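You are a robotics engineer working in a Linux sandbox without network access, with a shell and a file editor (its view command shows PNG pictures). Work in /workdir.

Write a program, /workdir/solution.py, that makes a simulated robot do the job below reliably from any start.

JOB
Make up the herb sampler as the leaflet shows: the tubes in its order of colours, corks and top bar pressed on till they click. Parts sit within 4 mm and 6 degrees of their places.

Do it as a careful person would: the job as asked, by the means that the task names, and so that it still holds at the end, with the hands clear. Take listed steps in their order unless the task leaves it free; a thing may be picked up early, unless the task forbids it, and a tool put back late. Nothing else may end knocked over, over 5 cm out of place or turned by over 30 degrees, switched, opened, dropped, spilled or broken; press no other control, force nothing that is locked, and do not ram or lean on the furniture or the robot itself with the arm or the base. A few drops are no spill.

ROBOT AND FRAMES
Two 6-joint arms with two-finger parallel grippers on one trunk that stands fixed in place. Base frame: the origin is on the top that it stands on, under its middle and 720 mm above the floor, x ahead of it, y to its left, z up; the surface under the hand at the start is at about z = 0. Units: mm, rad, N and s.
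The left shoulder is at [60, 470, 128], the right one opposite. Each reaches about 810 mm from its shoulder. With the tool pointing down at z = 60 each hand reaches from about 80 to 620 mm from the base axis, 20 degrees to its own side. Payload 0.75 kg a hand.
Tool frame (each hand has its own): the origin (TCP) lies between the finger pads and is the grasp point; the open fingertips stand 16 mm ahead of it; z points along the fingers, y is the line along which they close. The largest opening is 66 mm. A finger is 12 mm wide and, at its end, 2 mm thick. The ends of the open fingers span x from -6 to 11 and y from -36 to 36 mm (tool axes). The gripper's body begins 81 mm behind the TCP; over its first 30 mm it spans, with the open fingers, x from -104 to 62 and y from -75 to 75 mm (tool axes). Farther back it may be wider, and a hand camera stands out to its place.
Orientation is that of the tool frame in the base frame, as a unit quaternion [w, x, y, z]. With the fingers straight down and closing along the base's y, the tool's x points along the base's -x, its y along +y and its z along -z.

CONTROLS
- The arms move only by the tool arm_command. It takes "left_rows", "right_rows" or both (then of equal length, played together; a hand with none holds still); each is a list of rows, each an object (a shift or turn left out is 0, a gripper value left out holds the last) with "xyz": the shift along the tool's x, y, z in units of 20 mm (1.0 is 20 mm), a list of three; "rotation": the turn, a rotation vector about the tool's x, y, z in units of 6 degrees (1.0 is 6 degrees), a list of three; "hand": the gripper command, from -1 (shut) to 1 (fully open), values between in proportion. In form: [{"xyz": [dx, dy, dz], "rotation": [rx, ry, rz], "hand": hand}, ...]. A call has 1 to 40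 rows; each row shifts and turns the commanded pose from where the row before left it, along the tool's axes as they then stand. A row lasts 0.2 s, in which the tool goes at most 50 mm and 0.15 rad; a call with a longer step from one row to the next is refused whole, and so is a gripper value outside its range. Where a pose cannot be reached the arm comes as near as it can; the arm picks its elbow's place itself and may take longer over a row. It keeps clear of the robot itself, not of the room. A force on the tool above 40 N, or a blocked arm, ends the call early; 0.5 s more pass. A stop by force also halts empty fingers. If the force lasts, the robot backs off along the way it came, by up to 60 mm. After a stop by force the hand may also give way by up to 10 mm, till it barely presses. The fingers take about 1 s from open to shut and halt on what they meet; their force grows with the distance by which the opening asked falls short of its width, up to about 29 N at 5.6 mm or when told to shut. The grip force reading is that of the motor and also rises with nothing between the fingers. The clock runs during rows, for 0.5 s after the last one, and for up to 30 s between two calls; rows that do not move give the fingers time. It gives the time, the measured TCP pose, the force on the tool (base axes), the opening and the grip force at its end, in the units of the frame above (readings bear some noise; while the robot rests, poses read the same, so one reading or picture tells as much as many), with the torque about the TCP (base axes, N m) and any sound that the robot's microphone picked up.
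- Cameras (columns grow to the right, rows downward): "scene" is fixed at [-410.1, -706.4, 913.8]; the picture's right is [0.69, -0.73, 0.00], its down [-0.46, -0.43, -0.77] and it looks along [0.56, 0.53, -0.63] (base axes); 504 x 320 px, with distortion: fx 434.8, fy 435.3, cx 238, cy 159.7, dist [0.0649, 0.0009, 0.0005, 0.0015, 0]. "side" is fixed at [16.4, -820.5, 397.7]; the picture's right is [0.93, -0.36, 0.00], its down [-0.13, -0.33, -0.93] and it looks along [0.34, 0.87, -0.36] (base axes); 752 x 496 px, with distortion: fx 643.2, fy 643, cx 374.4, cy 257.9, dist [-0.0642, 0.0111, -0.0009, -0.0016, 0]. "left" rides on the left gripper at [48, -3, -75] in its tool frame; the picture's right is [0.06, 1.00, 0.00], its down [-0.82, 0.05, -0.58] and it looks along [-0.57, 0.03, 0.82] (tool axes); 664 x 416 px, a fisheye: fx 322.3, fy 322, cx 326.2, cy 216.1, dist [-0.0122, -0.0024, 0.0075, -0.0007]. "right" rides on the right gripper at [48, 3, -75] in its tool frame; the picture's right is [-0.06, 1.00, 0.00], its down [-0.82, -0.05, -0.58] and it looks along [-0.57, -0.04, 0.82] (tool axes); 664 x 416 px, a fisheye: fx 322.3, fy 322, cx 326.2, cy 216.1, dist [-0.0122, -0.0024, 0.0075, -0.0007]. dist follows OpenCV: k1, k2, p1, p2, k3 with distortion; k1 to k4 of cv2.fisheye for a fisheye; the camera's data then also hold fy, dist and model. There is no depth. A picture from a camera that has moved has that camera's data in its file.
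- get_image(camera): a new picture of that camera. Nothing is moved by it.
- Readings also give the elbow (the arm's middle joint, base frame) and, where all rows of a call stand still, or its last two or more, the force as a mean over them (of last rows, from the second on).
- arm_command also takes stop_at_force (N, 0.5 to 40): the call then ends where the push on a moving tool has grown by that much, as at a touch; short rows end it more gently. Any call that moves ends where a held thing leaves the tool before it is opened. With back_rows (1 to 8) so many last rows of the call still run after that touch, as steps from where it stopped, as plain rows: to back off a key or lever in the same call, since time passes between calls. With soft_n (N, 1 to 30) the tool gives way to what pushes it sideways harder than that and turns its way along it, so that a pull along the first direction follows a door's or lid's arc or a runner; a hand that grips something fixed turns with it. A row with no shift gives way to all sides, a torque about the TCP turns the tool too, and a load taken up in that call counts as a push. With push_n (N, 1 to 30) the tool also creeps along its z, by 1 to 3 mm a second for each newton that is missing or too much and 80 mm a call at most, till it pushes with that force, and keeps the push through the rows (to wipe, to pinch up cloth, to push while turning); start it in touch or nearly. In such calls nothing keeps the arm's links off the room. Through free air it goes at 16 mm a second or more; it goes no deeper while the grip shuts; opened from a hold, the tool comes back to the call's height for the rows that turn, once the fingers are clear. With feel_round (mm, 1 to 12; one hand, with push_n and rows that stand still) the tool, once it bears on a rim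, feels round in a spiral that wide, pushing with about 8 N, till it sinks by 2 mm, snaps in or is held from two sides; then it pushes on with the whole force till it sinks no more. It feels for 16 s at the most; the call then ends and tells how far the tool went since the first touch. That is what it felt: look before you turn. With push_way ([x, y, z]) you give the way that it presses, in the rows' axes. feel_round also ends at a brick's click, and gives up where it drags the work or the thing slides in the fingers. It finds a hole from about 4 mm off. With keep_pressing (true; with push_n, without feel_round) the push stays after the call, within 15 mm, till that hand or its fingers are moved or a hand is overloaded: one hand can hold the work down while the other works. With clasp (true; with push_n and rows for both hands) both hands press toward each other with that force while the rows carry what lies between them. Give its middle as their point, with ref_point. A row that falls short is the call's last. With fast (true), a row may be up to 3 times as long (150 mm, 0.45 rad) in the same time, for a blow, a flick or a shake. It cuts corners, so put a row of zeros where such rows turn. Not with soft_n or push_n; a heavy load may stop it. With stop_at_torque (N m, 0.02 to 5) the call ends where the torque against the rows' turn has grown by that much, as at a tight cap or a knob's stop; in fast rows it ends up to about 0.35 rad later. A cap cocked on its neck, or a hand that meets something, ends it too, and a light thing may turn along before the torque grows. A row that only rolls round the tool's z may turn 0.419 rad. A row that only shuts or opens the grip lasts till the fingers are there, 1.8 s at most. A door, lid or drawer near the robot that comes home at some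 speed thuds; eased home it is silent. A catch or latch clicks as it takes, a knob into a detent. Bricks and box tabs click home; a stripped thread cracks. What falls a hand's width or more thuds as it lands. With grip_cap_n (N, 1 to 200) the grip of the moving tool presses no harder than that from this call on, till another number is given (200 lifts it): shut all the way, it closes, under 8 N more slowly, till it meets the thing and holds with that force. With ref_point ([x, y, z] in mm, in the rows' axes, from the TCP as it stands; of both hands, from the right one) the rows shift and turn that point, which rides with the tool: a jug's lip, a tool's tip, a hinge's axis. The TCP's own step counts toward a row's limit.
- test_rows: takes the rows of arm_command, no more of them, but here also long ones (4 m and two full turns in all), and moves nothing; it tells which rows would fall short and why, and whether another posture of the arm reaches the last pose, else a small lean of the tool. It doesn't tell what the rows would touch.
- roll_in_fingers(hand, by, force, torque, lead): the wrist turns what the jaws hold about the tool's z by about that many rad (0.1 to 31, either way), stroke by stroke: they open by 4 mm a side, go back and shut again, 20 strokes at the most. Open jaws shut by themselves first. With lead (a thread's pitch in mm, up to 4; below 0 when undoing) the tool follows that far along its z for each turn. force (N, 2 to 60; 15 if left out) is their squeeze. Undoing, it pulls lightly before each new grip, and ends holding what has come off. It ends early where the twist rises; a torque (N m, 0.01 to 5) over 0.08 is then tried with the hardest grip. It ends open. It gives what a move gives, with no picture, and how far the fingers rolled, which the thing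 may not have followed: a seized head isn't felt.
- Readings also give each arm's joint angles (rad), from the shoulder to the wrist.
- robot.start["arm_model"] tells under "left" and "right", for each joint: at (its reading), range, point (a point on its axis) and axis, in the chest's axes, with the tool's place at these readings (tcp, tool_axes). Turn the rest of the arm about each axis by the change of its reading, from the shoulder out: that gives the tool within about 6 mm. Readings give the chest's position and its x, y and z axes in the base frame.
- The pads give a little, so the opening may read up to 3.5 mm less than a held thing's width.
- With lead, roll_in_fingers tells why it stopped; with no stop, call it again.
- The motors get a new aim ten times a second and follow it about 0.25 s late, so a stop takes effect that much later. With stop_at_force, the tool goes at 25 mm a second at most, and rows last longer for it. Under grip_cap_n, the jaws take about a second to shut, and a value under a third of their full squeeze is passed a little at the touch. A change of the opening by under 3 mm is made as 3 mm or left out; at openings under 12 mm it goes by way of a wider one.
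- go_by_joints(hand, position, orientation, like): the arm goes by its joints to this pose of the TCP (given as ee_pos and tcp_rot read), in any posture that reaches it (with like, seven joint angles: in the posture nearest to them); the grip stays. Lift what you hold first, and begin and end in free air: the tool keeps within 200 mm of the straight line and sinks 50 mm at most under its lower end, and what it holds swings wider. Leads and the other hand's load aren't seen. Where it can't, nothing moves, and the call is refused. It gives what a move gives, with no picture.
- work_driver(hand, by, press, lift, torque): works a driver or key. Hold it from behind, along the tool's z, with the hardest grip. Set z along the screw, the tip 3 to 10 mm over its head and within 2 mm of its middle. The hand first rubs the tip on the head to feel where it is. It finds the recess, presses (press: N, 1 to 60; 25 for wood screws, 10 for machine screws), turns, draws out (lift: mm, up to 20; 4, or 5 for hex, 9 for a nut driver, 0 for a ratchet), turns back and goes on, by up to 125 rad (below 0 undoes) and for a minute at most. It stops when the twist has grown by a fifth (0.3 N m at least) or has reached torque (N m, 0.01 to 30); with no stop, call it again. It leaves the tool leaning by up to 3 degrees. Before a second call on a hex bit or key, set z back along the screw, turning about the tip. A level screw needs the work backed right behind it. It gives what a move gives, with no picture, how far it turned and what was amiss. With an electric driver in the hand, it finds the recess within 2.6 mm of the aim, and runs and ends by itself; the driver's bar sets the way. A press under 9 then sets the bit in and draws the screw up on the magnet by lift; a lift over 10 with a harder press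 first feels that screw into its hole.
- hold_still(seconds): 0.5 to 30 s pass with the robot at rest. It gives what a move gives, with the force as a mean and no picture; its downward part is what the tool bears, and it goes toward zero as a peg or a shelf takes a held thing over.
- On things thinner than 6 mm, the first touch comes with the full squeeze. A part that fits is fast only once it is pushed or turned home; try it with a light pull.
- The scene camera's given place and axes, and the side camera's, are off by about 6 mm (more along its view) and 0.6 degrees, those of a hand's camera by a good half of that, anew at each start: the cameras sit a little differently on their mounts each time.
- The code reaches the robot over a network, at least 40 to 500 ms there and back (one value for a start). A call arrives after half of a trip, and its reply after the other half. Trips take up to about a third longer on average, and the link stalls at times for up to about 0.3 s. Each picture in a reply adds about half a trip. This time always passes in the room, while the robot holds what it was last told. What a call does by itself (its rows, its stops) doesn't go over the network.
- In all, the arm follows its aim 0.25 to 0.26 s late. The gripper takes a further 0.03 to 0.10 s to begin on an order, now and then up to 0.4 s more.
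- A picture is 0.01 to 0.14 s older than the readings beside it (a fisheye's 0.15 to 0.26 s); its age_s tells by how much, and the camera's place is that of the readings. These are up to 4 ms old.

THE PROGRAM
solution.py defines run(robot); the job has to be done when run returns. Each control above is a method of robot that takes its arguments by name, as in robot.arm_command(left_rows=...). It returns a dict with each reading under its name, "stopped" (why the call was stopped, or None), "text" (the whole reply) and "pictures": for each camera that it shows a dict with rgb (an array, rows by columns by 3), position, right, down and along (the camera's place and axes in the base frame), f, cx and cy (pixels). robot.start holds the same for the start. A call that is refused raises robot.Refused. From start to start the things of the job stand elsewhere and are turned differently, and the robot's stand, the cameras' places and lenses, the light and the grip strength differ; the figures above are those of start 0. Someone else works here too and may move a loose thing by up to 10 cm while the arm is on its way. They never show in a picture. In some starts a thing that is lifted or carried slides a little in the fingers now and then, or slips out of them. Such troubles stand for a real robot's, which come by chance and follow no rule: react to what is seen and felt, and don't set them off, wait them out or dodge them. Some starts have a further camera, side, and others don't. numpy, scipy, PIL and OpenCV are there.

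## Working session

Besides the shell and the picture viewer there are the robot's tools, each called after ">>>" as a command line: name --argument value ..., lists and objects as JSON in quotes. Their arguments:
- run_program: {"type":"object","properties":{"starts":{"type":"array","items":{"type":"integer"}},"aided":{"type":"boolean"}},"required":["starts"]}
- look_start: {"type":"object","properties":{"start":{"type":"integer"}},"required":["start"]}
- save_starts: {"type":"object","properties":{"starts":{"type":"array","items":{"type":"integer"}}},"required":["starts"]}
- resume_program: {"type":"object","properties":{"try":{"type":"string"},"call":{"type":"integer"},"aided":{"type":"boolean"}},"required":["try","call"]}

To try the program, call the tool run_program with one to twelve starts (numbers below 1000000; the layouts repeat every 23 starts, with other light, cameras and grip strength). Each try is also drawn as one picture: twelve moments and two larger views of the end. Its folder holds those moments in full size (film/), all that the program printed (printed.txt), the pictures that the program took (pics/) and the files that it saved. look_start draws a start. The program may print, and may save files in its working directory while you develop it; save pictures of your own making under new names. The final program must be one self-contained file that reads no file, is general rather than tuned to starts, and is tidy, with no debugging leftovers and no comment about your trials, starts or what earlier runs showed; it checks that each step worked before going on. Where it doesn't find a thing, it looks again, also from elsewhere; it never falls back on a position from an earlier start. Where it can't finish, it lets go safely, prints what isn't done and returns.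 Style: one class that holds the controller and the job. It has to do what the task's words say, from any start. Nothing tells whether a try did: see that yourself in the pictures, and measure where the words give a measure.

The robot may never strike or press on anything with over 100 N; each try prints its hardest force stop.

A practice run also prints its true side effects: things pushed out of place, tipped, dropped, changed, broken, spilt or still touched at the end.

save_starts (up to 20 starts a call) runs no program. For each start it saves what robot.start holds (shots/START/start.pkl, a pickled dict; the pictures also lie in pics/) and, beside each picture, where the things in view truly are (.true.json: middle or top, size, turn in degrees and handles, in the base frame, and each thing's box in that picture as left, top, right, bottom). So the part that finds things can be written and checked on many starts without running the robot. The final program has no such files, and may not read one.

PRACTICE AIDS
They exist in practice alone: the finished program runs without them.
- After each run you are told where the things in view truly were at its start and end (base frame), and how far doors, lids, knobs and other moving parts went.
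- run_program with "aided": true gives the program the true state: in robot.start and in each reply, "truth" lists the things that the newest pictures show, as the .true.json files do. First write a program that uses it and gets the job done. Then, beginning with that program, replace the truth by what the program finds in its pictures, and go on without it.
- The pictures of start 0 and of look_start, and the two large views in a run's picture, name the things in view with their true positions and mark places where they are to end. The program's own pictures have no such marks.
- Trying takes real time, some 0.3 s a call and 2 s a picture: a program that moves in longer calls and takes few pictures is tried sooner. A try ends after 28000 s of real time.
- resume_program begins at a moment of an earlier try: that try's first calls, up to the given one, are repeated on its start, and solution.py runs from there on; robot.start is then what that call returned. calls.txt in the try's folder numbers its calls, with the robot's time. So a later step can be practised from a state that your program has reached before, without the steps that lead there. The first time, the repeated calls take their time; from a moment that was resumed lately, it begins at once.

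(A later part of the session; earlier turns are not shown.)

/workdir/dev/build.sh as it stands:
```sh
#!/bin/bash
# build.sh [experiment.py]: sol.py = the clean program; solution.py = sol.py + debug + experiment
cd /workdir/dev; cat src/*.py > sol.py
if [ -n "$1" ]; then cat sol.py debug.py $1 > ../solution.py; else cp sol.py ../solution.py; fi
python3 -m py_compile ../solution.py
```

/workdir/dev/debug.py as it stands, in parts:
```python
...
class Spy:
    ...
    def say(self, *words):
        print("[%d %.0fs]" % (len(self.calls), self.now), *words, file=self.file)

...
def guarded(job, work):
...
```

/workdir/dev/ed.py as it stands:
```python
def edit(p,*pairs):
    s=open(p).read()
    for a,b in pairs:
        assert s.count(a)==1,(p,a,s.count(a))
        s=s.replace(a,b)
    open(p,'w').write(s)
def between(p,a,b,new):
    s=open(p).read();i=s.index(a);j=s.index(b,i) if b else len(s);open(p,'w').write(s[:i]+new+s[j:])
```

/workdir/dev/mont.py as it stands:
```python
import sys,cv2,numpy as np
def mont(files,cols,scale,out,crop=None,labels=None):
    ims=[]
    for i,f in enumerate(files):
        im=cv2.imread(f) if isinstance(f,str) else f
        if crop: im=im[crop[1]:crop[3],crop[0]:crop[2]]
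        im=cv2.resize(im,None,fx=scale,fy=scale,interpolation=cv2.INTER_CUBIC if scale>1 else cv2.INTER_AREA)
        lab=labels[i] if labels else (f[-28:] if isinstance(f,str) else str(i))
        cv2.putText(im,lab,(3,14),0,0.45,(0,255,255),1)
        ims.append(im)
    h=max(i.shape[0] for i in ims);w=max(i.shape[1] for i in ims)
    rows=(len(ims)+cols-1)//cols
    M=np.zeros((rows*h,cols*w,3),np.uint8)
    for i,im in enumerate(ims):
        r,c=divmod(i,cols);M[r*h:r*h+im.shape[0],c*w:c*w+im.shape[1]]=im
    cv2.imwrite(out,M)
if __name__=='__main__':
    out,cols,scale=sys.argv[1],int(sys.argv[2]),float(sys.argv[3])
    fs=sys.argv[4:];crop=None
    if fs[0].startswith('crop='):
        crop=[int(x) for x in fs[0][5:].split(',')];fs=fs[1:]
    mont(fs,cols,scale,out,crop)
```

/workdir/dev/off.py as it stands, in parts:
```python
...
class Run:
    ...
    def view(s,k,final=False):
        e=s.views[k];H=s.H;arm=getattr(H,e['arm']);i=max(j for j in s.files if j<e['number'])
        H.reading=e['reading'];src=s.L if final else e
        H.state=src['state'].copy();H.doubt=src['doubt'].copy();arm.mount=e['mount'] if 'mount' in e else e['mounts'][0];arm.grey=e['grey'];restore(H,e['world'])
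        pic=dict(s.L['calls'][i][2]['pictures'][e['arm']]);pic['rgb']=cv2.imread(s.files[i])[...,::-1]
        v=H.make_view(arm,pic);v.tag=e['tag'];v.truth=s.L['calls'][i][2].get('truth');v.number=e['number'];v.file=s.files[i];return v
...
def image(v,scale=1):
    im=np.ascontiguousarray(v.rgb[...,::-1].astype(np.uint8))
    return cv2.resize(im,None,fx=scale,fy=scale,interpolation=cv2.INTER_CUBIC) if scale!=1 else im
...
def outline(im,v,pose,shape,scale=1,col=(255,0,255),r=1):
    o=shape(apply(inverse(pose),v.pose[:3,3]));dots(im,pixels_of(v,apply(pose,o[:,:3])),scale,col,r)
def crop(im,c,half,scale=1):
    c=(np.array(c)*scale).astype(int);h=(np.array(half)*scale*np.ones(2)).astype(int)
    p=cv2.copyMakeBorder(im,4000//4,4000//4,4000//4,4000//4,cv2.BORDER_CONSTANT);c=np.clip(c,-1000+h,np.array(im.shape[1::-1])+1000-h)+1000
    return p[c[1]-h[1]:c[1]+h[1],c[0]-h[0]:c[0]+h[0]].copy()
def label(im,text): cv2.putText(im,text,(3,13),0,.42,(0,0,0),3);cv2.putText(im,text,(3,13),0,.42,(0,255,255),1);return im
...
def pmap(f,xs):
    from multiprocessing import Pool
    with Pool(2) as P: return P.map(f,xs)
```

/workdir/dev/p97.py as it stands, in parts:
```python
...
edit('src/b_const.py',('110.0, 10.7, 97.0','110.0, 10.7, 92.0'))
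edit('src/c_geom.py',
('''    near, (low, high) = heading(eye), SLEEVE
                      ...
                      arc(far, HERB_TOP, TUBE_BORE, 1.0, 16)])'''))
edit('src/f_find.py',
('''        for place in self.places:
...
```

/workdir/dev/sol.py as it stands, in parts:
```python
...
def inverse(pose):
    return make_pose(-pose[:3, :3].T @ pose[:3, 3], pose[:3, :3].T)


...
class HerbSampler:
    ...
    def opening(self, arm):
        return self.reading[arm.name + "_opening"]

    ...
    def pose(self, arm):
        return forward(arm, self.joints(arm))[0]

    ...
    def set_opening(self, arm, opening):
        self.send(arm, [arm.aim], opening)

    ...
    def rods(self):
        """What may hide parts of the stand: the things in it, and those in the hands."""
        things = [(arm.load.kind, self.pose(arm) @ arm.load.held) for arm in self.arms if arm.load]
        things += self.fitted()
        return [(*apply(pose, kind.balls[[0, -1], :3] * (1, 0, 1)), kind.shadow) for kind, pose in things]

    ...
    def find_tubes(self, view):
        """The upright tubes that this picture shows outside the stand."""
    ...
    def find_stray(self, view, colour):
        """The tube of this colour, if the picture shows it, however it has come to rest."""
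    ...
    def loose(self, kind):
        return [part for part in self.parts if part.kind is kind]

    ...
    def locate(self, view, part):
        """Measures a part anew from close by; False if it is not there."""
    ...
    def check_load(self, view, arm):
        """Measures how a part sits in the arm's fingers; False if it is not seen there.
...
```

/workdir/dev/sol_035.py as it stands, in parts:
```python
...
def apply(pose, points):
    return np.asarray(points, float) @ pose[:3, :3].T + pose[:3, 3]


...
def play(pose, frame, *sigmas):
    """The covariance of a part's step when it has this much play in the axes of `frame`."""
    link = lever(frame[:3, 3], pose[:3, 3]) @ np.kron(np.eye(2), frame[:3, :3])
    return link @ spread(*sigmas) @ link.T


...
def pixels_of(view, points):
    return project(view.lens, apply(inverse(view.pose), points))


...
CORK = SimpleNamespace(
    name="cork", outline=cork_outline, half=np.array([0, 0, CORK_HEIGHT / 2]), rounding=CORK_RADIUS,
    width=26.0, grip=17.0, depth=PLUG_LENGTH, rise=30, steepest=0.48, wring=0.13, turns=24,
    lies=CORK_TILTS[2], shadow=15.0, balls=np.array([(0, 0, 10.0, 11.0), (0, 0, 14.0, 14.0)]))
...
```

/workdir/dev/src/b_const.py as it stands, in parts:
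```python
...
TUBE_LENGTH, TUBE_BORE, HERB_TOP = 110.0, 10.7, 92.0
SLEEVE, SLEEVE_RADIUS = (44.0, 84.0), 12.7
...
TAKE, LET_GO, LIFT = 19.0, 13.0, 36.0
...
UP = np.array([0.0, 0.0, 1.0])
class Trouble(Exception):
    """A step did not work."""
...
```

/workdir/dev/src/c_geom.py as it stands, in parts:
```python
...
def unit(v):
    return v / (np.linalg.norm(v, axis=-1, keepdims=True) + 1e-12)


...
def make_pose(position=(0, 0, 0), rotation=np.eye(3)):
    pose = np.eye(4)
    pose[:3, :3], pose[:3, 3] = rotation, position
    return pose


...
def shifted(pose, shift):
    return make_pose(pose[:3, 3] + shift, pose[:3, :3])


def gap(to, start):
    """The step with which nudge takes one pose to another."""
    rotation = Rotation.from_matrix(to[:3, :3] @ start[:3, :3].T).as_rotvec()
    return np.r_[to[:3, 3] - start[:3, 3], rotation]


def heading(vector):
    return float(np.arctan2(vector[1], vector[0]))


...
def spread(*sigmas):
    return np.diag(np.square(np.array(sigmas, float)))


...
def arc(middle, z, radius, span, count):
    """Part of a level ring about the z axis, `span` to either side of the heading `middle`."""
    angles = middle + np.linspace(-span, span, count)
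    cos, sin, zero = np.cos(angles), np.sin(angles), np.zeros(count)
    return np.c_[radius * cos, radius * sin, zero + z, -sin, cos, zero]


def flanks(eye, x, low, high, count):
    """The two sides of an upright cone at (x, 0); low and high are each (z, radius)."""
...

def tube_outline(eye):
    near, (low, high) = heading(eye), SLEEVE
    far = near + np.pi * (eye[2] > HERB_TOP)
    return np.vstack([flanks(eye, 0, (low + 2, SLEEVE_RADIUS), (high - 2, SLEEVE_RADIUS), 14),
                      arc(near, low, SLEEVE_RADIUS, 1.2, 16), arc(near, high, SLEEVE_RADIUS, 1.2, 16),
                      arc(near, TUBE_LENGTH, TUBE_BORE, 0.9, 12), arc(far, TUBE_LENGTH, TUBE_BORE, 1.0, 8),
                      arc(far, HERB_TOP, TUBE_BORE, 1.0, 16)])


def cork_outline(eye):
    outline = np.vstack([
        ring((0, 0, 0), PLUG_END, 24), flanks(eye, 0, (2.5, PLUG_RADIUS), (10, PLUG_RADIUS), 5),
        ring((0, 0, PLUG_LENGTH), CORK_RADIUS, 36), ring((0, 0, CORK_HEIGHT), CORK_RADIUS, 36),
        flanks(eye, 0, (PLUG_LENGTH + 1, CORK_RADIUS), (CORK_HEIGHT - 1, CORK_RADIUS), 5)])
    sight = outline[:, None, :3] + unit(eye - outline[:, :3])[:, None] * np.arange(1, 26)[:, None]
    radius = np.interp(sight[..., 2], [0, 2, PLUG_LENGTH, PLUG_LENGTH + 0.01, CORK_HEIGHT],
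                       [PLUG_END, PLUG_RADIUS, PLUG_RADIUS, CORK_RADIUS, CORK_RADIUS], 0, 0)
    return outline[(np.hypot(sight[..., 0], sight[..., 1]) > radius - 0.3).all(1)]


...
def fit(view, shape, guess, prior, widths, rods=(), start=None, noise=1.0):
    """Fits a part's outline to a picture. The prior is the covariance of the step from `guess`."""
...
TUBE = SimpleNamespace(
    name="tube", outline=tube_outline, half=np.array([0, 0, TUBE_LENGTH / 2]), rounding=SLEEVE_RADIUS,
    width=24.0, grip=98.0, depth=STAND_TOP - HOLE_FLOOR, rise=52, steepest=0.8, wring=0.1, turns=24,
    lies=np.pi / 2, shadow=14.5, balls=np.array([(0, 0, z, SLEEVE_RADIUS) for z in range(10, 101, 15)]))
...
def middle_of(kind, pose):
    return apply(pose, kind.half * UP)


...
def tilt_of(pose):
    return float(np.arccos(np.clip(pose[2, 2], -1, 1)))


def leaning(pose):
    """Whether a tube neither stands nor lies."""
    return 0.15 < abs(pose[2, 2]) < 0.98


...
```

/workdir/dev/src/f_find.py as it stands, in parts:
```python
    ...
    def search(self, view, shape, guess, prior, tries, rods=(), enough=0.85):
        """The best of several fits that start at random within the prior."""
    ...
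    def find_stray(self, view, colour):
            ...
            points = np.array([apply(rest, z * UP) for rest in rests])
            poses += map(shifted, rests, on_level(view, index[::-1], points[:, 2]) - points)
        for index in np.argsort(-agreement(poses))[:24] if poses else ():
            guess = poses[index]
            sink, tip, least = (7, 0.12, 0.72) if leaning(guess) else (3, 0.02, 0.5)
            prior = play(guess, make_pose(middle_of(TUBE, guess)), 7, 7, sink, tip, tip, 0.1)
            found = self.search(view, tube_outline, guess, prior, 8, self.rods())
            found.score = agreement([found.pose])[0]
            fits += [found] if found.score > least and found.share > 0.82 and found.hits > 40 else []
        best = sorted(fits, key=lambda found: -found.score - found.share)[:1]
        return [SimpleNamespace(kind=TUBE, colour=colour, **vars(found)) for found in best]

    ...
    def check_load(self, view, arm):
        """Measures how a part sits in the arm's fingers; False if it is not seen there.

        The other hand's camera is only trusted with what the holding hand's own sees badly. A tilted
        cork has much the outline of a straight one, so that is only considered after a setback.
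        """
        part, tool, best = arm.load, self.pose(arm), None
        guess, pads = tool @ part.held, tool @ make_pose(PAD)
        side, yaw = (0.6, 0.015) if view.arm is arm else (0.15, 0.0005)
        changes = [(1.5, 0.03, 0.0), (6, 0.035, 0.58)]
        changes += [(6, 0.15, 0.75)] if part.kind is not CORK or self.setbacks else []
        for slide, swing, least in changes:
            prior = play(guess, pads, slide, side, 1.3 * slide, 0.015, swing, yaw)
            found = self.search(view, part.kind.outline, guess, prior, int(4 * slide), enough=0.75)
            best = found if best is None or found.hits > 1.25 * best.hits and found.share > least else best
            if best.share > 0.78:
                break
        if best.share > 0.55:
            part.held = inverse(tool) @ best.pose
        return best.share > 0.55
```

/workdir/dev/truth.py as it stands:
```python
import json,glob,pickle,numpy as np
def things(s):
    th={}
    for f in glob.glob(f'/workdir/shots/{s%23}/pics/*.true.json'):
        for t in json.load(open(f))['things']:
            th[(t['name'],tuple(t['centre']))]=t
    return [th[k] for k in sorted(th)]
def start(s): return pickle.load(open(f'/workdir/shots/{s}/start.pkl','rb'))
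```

```bash
cd /workdir/dev; cat > t101.py <<'E'
from off import *
def desc(t): return (middle_of(TUBE,t.pose).round().astype(int).tolist(),'t%d'%np.degrees(tilt_of(t.pose)),round(t.share,2))
def at(R,n):
    k=R.at(n);v=R.view(k);return v,R.H
for run,finds,locs,loads in (('035_start153',[178],[181,184],[190,193,210]),('035_start157',[196],[199],[205,208,217,288,442])):
    R=Run(run)
    for n in finds:
        for s in range(4):
            v,H=at(R,n);H.random=np.random.default_rng(s);print(run,'find',n,[desc(t) for t in H.find_tubes(v)])
    for n in locs:
        v,H=at(R,n);t=H.loose(TUBE)[0];a=desc(t);ok=H.locate(v,t);print('  locate',n,a,ok,desc(t))
    for n in loads:
        o=[]
        for s in range(3):
            v,H=at(R,n);H.random=np.random.default_rng(s);h=v.arm.load.held;ok=H.check_load(v,v.arm);f=fit(v,TUBE.outline,v.tool@v.arm.load.held,spread(.1,.1,.1,.001,.001,.001),(2,))
            g=gap(v.arm.load.held@make_pose(98*UP),h@make_pose(98*UP));o.append((ok,round(f.share,2),g[[0,2]].round().tolist(),round(np.degrees(g[4]))))
        print('  load',n,o)
D=pickle.load(open('t100_new.pkl','rb'))
print([(d[1][-12:],d[2],round(d[4],2),round(d[5],1)) for d in D if d[0] in('held','take') and d[5]>3])
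E
python3 t101.py; grep -l "find_tubes.*t[2-9][0-9])" ../runs/02[89]*/log.txt ../runs/02[345]*/log.txt | cut -d/ -f3 | tr '\n' ' '
```

```text
035_start153 find 178 [([333, 333, 58], 't0', 0.85)]
035_start153 find 178 [([333, 333, 58], 't0', 0.85)]
035_start153 find 178 [([333, 333, 58], 't0', 0.85)]
035_start153 find 178 [([333, 333, 58], 't0', 0.85)]
  locate 181 ([348, 335, 63], 't31', 0.86) True ([348, 336, 64], 't29', 0.86)
  locate 184 ([348, 337, 62], 't28', 0.86) False ([348, 337, 62], 't28', 0.86)
  load 190 [(True, 0.83, [0.0, 15.0], 19), (True, 0.53, [-0.0, 1.0], -3), (False, 0.21, [0.0, 0.0], 0)]
  load 193 [(False, 0.41, [0.0, 0.0], 0), (True, 0.54, [-0.0, 1.0], -2), (False, 0.41, [0.0, 0.0], 0)]
  load 210 [(False, 0.28, [0.0, 0.0], 0), (False, 0.28, [0.0, 0.0], 0), (False, 0.28, [0.0, 0.0], 0)]
035_start157 find 196 []
035_start157 find 196 []
035_start157 find 196 []
035_start157 find 196 []
  locate 199 ([307, 314, 53], 't4', 0.85) False ([307, 314, 53], 't4', 0.85)
  load 205 [(True, 0.53, [-0.0, -2.0], -2), (True, 0.86, [-4.0, -11.0], 5), (True, 0.85, [-4.0, -11.0], 5)]
  load 208 [(True, 0.58, [1.0, -3.0], 0), (True, 0.87, [-4.0, -11.0], 7), (True, 0.87, [-4.0, -11.0], 7)]
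  load 217 [(True, 0.55, [3.0, 1.0], 0), (True, 0.9, [-5.0, -12.0], 12), (False, 0.16, [0.0, 0.0], 0)]
  load 288 [(False, 0.17, [0.0, 0.0], 0), (False, 0.17, [0.0, 0.0], 0), (False, 0.17, [0.0, 0.0], 0)]
  load 442 [(False, 0.3, [0.0, 0.0], 0), (False, 0.3, [0.0, 0.0], 0), (False, 0.3, [0.0, 0.0], 0)]
[('031_start115', 98, 0.92, np.float64(4.0)), ('031_start115', 120, 0.88, np.float64(4.1)), ('035_start154', 91, 0.86, np.float64(5.4)), ('035_start154', 110, 0.86, np.float64(6.6)), ('035_start154', 125, 0.88, np.float64(5.9)), ('035_start154', 144, 0.89, np.float64(5.2)), ('035_start154', 161, 0.9, np.float64(4.3)), ('035_start154', 231, 0.93, np.float64(3.0))]
028_start75 028_start83 029_start96 025_start30 025_start33 025_start34 025_start39 025_start41 
```

```bash
cd /workdir/dev; cat > p98.py <<'E'
from ed import edit
edit('src/f_find.py',
('''        changes = [(1.5, 0.03, 0.0), (6, 0.035, 0.58)]
        changes += [(6, 0.15, 0.75)] if part.kind is not CORK or self.setbacks else []
        for slide, swing, least in changes:
            prior = play(guess, pads, slide, side, 1.3 * slide, 0.015, swing, yaw)
            found = self.search(view, part.kind.outline, guess, prior, int(4 * slide), enough=0.75)
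            best = found if best is None or found.hits > 1.25 * best.hits and found.share > least else best
''','''        changes, gain = [(1.5, 0.03, 6, 0.0), (6, 0.035, 24, 0.58)], 1.1 if part.kind is TUBE else 1.25
        changes += [(6, 0.15, 24, 0.75)] if part.kind is not CORK or self.setbacks else []
        changes += [(10, 0.35, 400, 0.75)] if part.kind is TUBE else []
        for slide, swing, tries, least in changes:
            prior = play(guess, pads, slide, side, 1.3 * slide, 0.015, swing, yaw)
            found = self.search(view, part.kind.outline, guess, prior, tries, enough=0.75)
            best = found if best is None or found.hits > gain * best.hits and found.share > least else best
'''))
E
python3 p98.py; ./build.sh none.py; time python3 t101.py | grep load; python3 t100.py new; cat > t102.py <<'E'
from off import *
import sol_035
N={(d[1],d[2]):d for d in pickle.load(open('t100_new.pkl','rb')) if d[0]=='held'};O={(d[1],d[2]):d for d in pickle.load(open('t100_old.pkl','rb')) if d[0]=='held'}
ims=[]
for key in [k for k in N if N[k][5]>3][:4]:
    R=Run(key[0]);v=R.view(R.at(key[1]))
    for T,col in ((O,(0,0,255)),(N,(0,255,0))):
        im=image(v,2.5);P=v.tool@T[key][6];outline(im,v,P,tube_outline,2.5,col,1);ims.append(label(crop(im,pixels_of(v,apply(v.tool@N[key][6],88*UP)),(55,100),2.5),'%s %d %.2f'%(key[0][-3:],key[1],T[key][4])))
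cv2.imwrite('/tmp/a.png',np.vstack([np.hstack(ims[0::2]),np.hstack(ims[1::2])]))
E
rm -f /tmp/a.png; python3 t102.py
```

```text
  load 190 [(True, 0.83, [0.0, 15.0], 19), (True, 0.84, [0.0, 15.0], 19), (True, 0.83, [0.0, 15.0], 19)]
  load 193 [(True, 0.89, [0.0, 13.0], 20), (True, 0.88, [0.0, 13.0], 20), (True, 0.89, [0.0, 13.0], 20)]
  load 210 [(False, 0.28, [0.0, 0.0], 0), (True, 0.94, [1.0, 12.0], 25), (True, 0.94, [1.0, 12.0], 25)]
  load 205 [(True, 0.85, [-4.0, -11.0], 5), (True, 0.86, [-4.0, -11.0], 5), (True, 0.85, [-4.0, -11.0], 5)]
  load 208 [(True, 0.87, [-4.0, -11.0], 7), (True, 0.87, [-4.0, -11.0], 7), (True, 0.87, [-4.0, -11.0], 7)]
  load 217 [(True, 0.87, [-5.0, -12.0], 12), (True, 0.9, [-5.0, -12.0], 12), (True, 0.9, [-5.0, -12.0], 12)]
  load 288 [(True, 0.88, [-8.0, -12.0], 19), (True, 0.88, [-8.0, -12.0], 19), (False, 0.17, [0.0, 0.0], 0)]
  load 442 [(True, 0.8, [-10.0, -9.0], 20), (False, 0.3, [0.0, 0.0], 0), (True, 0.8, [-10.0, -9.0], 21)]
find 87 tubes 297 z [-1.2  1.2  3.5  5.9 13.4]
take 204 ok 204.0 share [0.77 0.83 0.88 0.93] diff [0.5 1.4 2.4 4.1]
held 106 ok 106.0 share [0.75 0.77 0.81 0.86] diff [0.4 1.2 5.9 6.6]
meas 233 ok 208.0 share [0.38 0.48 0.71 0.85] diff [0.9 1.6 3.  6.7]
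real	0m48.693s
user	0m48.451s
sys	0m0.171s
```

View /tmp/a.png

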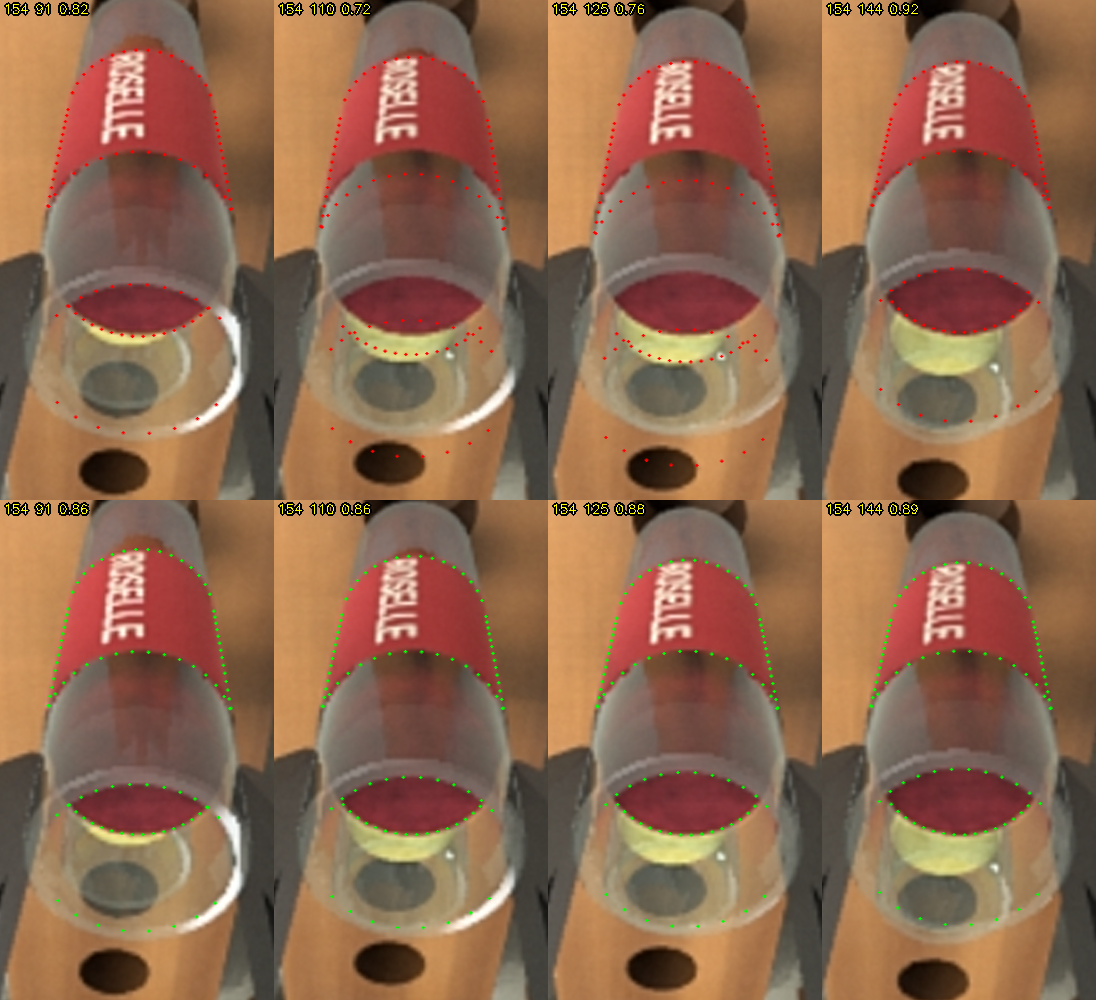

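```bash
cd /workdir/dev
cat > t103.py <<'E'
import re,sys
from off import *
def desc(t): return '%s t%d %.2f'%(middle_of(TUBE,t.pose).round().astype(int).tolist(),np.degrees(tilt_of(t.pose)),t.share)
def angle(v,t): return np.degrees(np.arccos(abs(unit(v.pose[:3,3]-apply(t.pose,70*UP))@t.pose[:3,2])))
def fallen(run):
    R=Run(run);out=[];seen=set()
    for l in open(R.path+'/log.txt'):
        m=re.search(r'find_tubes v(\d+) -> .*(tube\(\[[^\]]*\] t\d\d+\))',l)
        if m and len(out)<3:
            v=R.view(R.at(int(m[1])));H=R.H;H.random=np.random.default_rng(0);new=[t for t in H.find_tubes(v) if tilt_of(t.pose)>.1]
            out.append('%s %s old %s new %s'%(run,m[1],m[2][5:],[desc(t)+' a%d'%angle(v,t) for t in new]))
    return out
def upright(path):
    R=Run(path);out=[];w=[e['world'] for e in R.views if e['world']['places']][0];known=[p for p in w['parts'] if p['kind']=='tube']
    for k,e in enumerate(R.views):
        if e['tag']=='survey_leaflet' and not e['world']['places'] and not e['world']['fixtures']:
            v=R.view(k);H=R.H;H.random=np.random.default_rng(0)
            for p in known:
                for t in H.find_stray(v,p['colour']): out.append((np.linalg.norm(apply(t.pose-p['pose'],[(0,0,0),(0,0,100)]),axis=1).max(),angle(v,t),desc(t),path[-12:],e['number']))
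    return out
if __name__=='__main__':
    for o in pmap(fallen,'028_start75 028_start83 029_start96 025_start30 025_start33 025_start34 025_start39 025_start41'.split()): print('\n'.join(o))
    A=sum(pmap(upright,sorted(glob.glob('/workdir/runs/03[15]_*'))),[]);print(len(A),np.percentile([a[0] for a in A],[50,90,100]).round(1),np.percentile([a[1] for a in A],[0,10,50]).round())
    for a in A:
        if a[0]>12: print('wrong %.0f a%.0f'%a[:2],*a[2:])
E
time python3 t103.py
```

```text
028_start75 98 old [349.4, 66.3, 38.6] t90) new []
028_start83 128 old [215.2, 216.7, 12.1] t90) new ['[214, 216, 14] t81 0.89 a83']
029_start96 192 old [345.5, 341.9, 60.9] t31) new []
025_start30 213 old [99.7, -166.6, 13.9] t90) new ['[100, -167, 14] t89 0.98 a79']
025_start33 123 old [197.2, 321.9, 13.5] t89) new ['[197, 321, 12] t89 0.88 a58']
025_start33 137 old [197.1, 321.1, 12.3] t89) new ['[197, 321, 12] t89 0.95 a58']
025_start33 151 old [196.7, 321.3, 13.0] t89) new ['[197, 321, 13] t89 0.92 a58']
025_start34 64 old [398.5, 268.5, 12.9] t90) new []
025_start34 199 old [413.6, 259.7, 10.1] t91) new []
025_start39 169 old [401.7, 616.8, 10.7] t90) new ['[401, 617, 11] t89 0.87 a70']
025_start39 177 old [384.6, 619.5, 11.2] t90) new ['[384, 619, 12] t90 0.89 a67']
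025_start41 180 old [210.5, 196.0, 12.6] t90) new ['[211, 196, 13] t90 0.92 a78']
119 [ 3.7  7.  46.5] [ 6. 19. 29.]
wrong 47 a14 [346, 341, 62] t32 0.85 031_start119 53
wrong 43 a13 [343, 319, 59] t28 0.82 035_start155 35
wrong 41 a14 [325, 325, 57] t27 0.84 035_start161 35
real	3m59.345s
user	7m15.805s
sys	0m0.649s
```

```bash
cd /workdir/dev; cat > t104.py <<'E'
from off import *
import sol,sol_035
ims=[];new=sol.tube_outline
for run,n in (('028_start75',98),('025_start34',64),('025_start34',199),('029_start96',192),('028_start83',128)):
    R=Run(run);v=R.view(R.at(n));H=R.H;H.random=np.random.default_rng(0)
    sol.tube_outline=sol_035.tube_outline;ts=[t for t in H.find_tubes(v) if tilt_of(t.pose)>.1];sol.tube_outline=new
    if not ts: print(run,n,'none with old outline');continue
    t=ts[0];f=H.search(v,new,t.pose,play(t.pose,make_pose(middle_of(TUBE,t.pose)),3,3,3,.02,.02,.05),10,H.rods())
    print(run,n,round(t.share,2),t.hits,round(f.share,2),f.hits,apply(inverse(f.pose),v.pose[:3,3]).round())
    im=image(v,4);outline(im,v,f.pose,new,4,(0,255,0),1);ims.append(label(crop(im,pixels_of(v,apply(f.pose,70*UP)),(50,50),4),'%s %d'%(run,n)))
cv2.imwrite('/tmp/a.png',np.hstack(ims))
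E
rm -f /tmp/a.png; python3 t104.py
```

```text
028_start75 98 0.83 50 0.7 53 [-270. -235.  193.]
025_start34 64 0.86 62 0.79 76 [-313.   58.  -82.]
025_start34 199 0.83 60 0.78 75 [-284.   90. -172.]
029_start96 192 none with old outline
028_start83 128 0.96 69 0.85 82 [-291.  -76.   63.]
```

View /tmp/a.png

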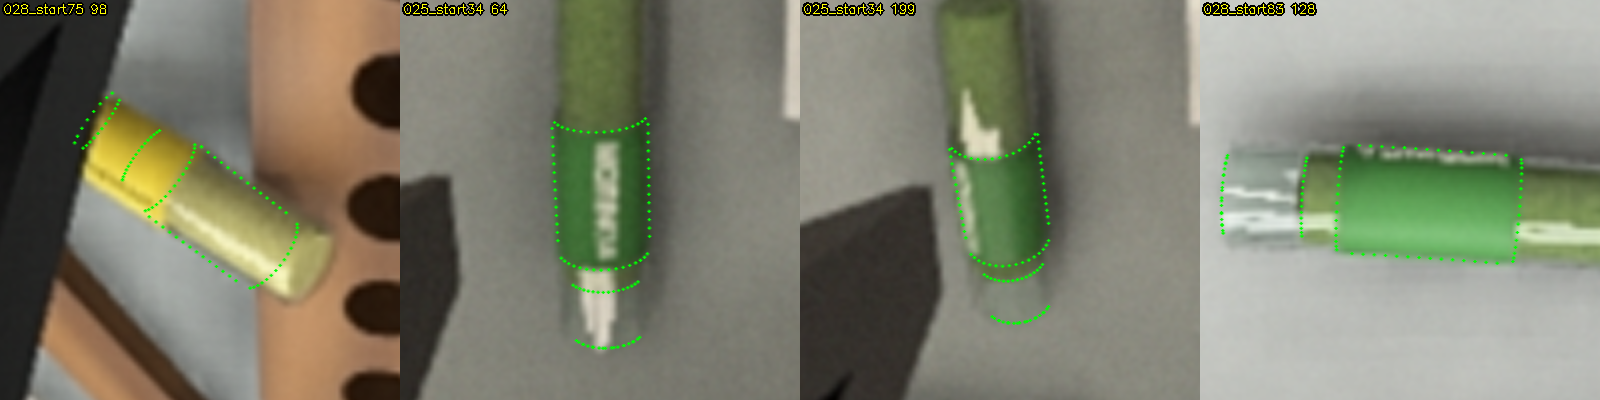

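```bash
cd /workdir/dev; cat > p99.py <<'E'
from ed import edit,between
between('src/c_geom.py','def tube_outline','def cork_outline','''def tube_outline(eye):
    near, (low, high) = heading(eye), SLEEVE
    parts = [flanks(eye, 0, (low + 2, SLEEVE_RADIUS), (high - 2, SLEEVE_RADIUS), 14),
             arc(near, low, SLEEVE_RADIUS, 1.2, 16), arc(near, high, SLEEVE_RADIUS, 1.2, 16),
             arc(near, TUBE_LENGTH, TUBE_BORE, 0.9, 12)]
    if eye[2] > TUBE_LENGTH:
        parts += [arc(near + np.pi, HERB_TOP, TUBE_BORE, 1.0, 16), arc(near + np.pi, TUBE_LENGTH, TUBE_BORE, 1.0, 8)]
    else:
        parts.append(arc(near, HERB_TOP, TUBE_BORE, 1.0, 12))
    return np.vstack(parts)


''')
edit('src/f_find.py',
('''            fits += [found] if found.score > least and found.share > 0.82 and found.hits > 40 else []
''','''            # Seen end on, any tube looks as if it leant toward the camera.
            end_on = leaning(guess) and unit(view.pose[:3, 3] - middle_of(TUBE, guess)) @ found.pose[:3, 2] > 0.93
            fits += [found] if found.score > least and found.share > 0.78 and found.hits > 45 and not end_on else []
'''))
E
python3 p99.py; ./build.sh none.py; awk 'length>120' src/*.py; python3 t103.py | cut -c1-130
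```

```text
028_start75 98 old [349.4, 66.3, 38.6] t90) new []
028_start83 128 old [215.2, 216.7, 12.1] t90) new ['[215, 217, 12] t89 0.89 a88']
029_start96 192 old [345.5, 341.9, 60.9] t31) new []
025_start30 213 old [99.7, -166.6, 13.9] t90) new ['[100, -167, 14] t89 0.97 a79']
025_start33 123 old [197.2, 321.9, 13.5] t89) new ['[197, 321, 12] t89 0.88 a58']
025_start33 137 old [197.1, 321.1, 12.3] t89) new ['[197, 321, 12] t89 0.93 a58']
025_start33 151 old [196.7, 321.3, 13.0] t89) new ['[197, 321, 12] t89 0.86 a58']
025_start34 64 old [398.5, 268.5, 12.9] t90) new ['[399, 268, 13] t89 0.83 a64']
025_start34 199 old [413.6, 259.7, 10.1] t91) new ['[408, 259, 11] t89 0.83 a50']
025_start39 169 old [401.7, 616.8, 10.7] t90) new ['[401, 617, 11] t89 0.87 a70']
025_start39 177 old [384.6, 619.5, 11.2] t90) new ['[384, 619, 12] t90 0.88 a67']
025_start41 180 old [210.5, 196.0, 12.6] t90) new ['[211, 196, 13] t90 0.92 a78']
124 [ 3.7  6.9 10.5] [ 6. 19. 29.]
```

```bash
cd /workdir/runs; for r in 021 022 026 027 030 031 035; do grep -H -B0 "STOPPED.*left the tool\|slipped" ${r}_*/log.txt; done | sed -E 's/\/log.txt:\[([0-9]+) [0-9]+s\]/ \1/; s/STOPPED arm_command stopped in//; s/: the held.*//; s/plan\(.*//; s/: the .* has slipped.*//' | awk '/row/{r=$4; next}{print $0, "row", r; r=""}' | cut -c1-110; ls -d 0[23][0-9]_* | cut -c1-3 | uniq -c | tr '\n' ' '
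```

```text
022_start6 102 TROUBLE in take tube([353.0, 385.7, 57.3] t0)  row 6
027_start62 461 TROUBLE in take top bar([437.6, 2.0, 7.8] t0)  row 6
030_start103 104 TROUBLE in take tube([358.8, 344.7, 56.7] t0)  row 5
031_start122 161 TROUBLE in take tube([293.1, 222.8, 58.9] t0)  row 6
035_start153 173 TROUBLE in take tube([332.1, 334.6, 61.1] t0)  row 6
-- row 
035_start157 157 TROUBLE in take tube([303.3, 258.0, 59.3] t0)  row 6
-- row 
035_start157 191 TROUBLE in take tube([304.0, 316.2, 59.9] t0)  row 6
-- row 
035_start158 528 TROUBLE in take top bar([460.0, -70.0, 8.0] t0)  row 8
      1 020      12 021      12 022       1 023       6 024      12 025      12 026      12 027      12 028      12 029      12 030      12 031       4 032      12 033       1 034      12 035 
```

```bash
cd /workdir/dev; python3 - <<'E'
import pickle
for r,n in (('035_start153',173),('035_start157',157),('035_start157',191),('031_start122',161),('030_start103',104),('035_start158',528)):
    C=pickle.load(open(f'/workdir/runs/{r}/log.pkl','rb'))['calls'];a,b=C[n-2][2],C[n-1][2];s='left' if 'left_rows' in C[n-1][1] else 'right'
    print(r,len(C[n-1][1][s+'_rows']),round(b[s+'_ee_pos'][2]-a[s+'_ee_pos'][2],1),b[s+'_opening'],[l for l in b['text'].split('\n') if 'heard' in l])
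E
cat > e29.py <<'E'

class Slipper(Dev):
    """Every part slips once during its first lift."""
    slips = 0

    def persist(self, step, *arguments):
        self.slips = 0
        return super().persist(step, *arguments)

    def move(self, arm, *goals, **how):
        if how.get("speed") == 10 and arm.load and not self.slips:
            self.slips, height = 1, np.random.uniform(14, 30)
            super().move(arm, shifted(goals[0], (height - LIFT) * UP), **how)
            self.say("FORCED SLIP", arm.load.kind.name, round(height))
            self.set_opening(arm, self.opening(arm) + 5)
            arm.load, self.lost = None, self.pose(arm)[:3, 3]
            super().move(arm, shifted(goals[0], 4 * UP), **how)
            raise Trouble("forced slip")
        return super().move(arm, *goals, **how)


def run(robot):
    H = Slipper(robot)
    guarded(H, H.run)
E
./build.sh e29.py
```

```text
035_start153 8 34.8 0.0 []
035_start157 8 35.6 0.0 []
035_start157 8 35.9 0.0 []
031_start122 8 36.4 0.0 []
030_start103 8 34.6 0.0 []
035_start158 8 35.3 0.0 []
```

```bash
cd /workdir/dev; sed -i 's/uniform(14, 30)/uniform(10, 28)/' e29.py; ./build.sh e29.py
```

```text
(no output)
```

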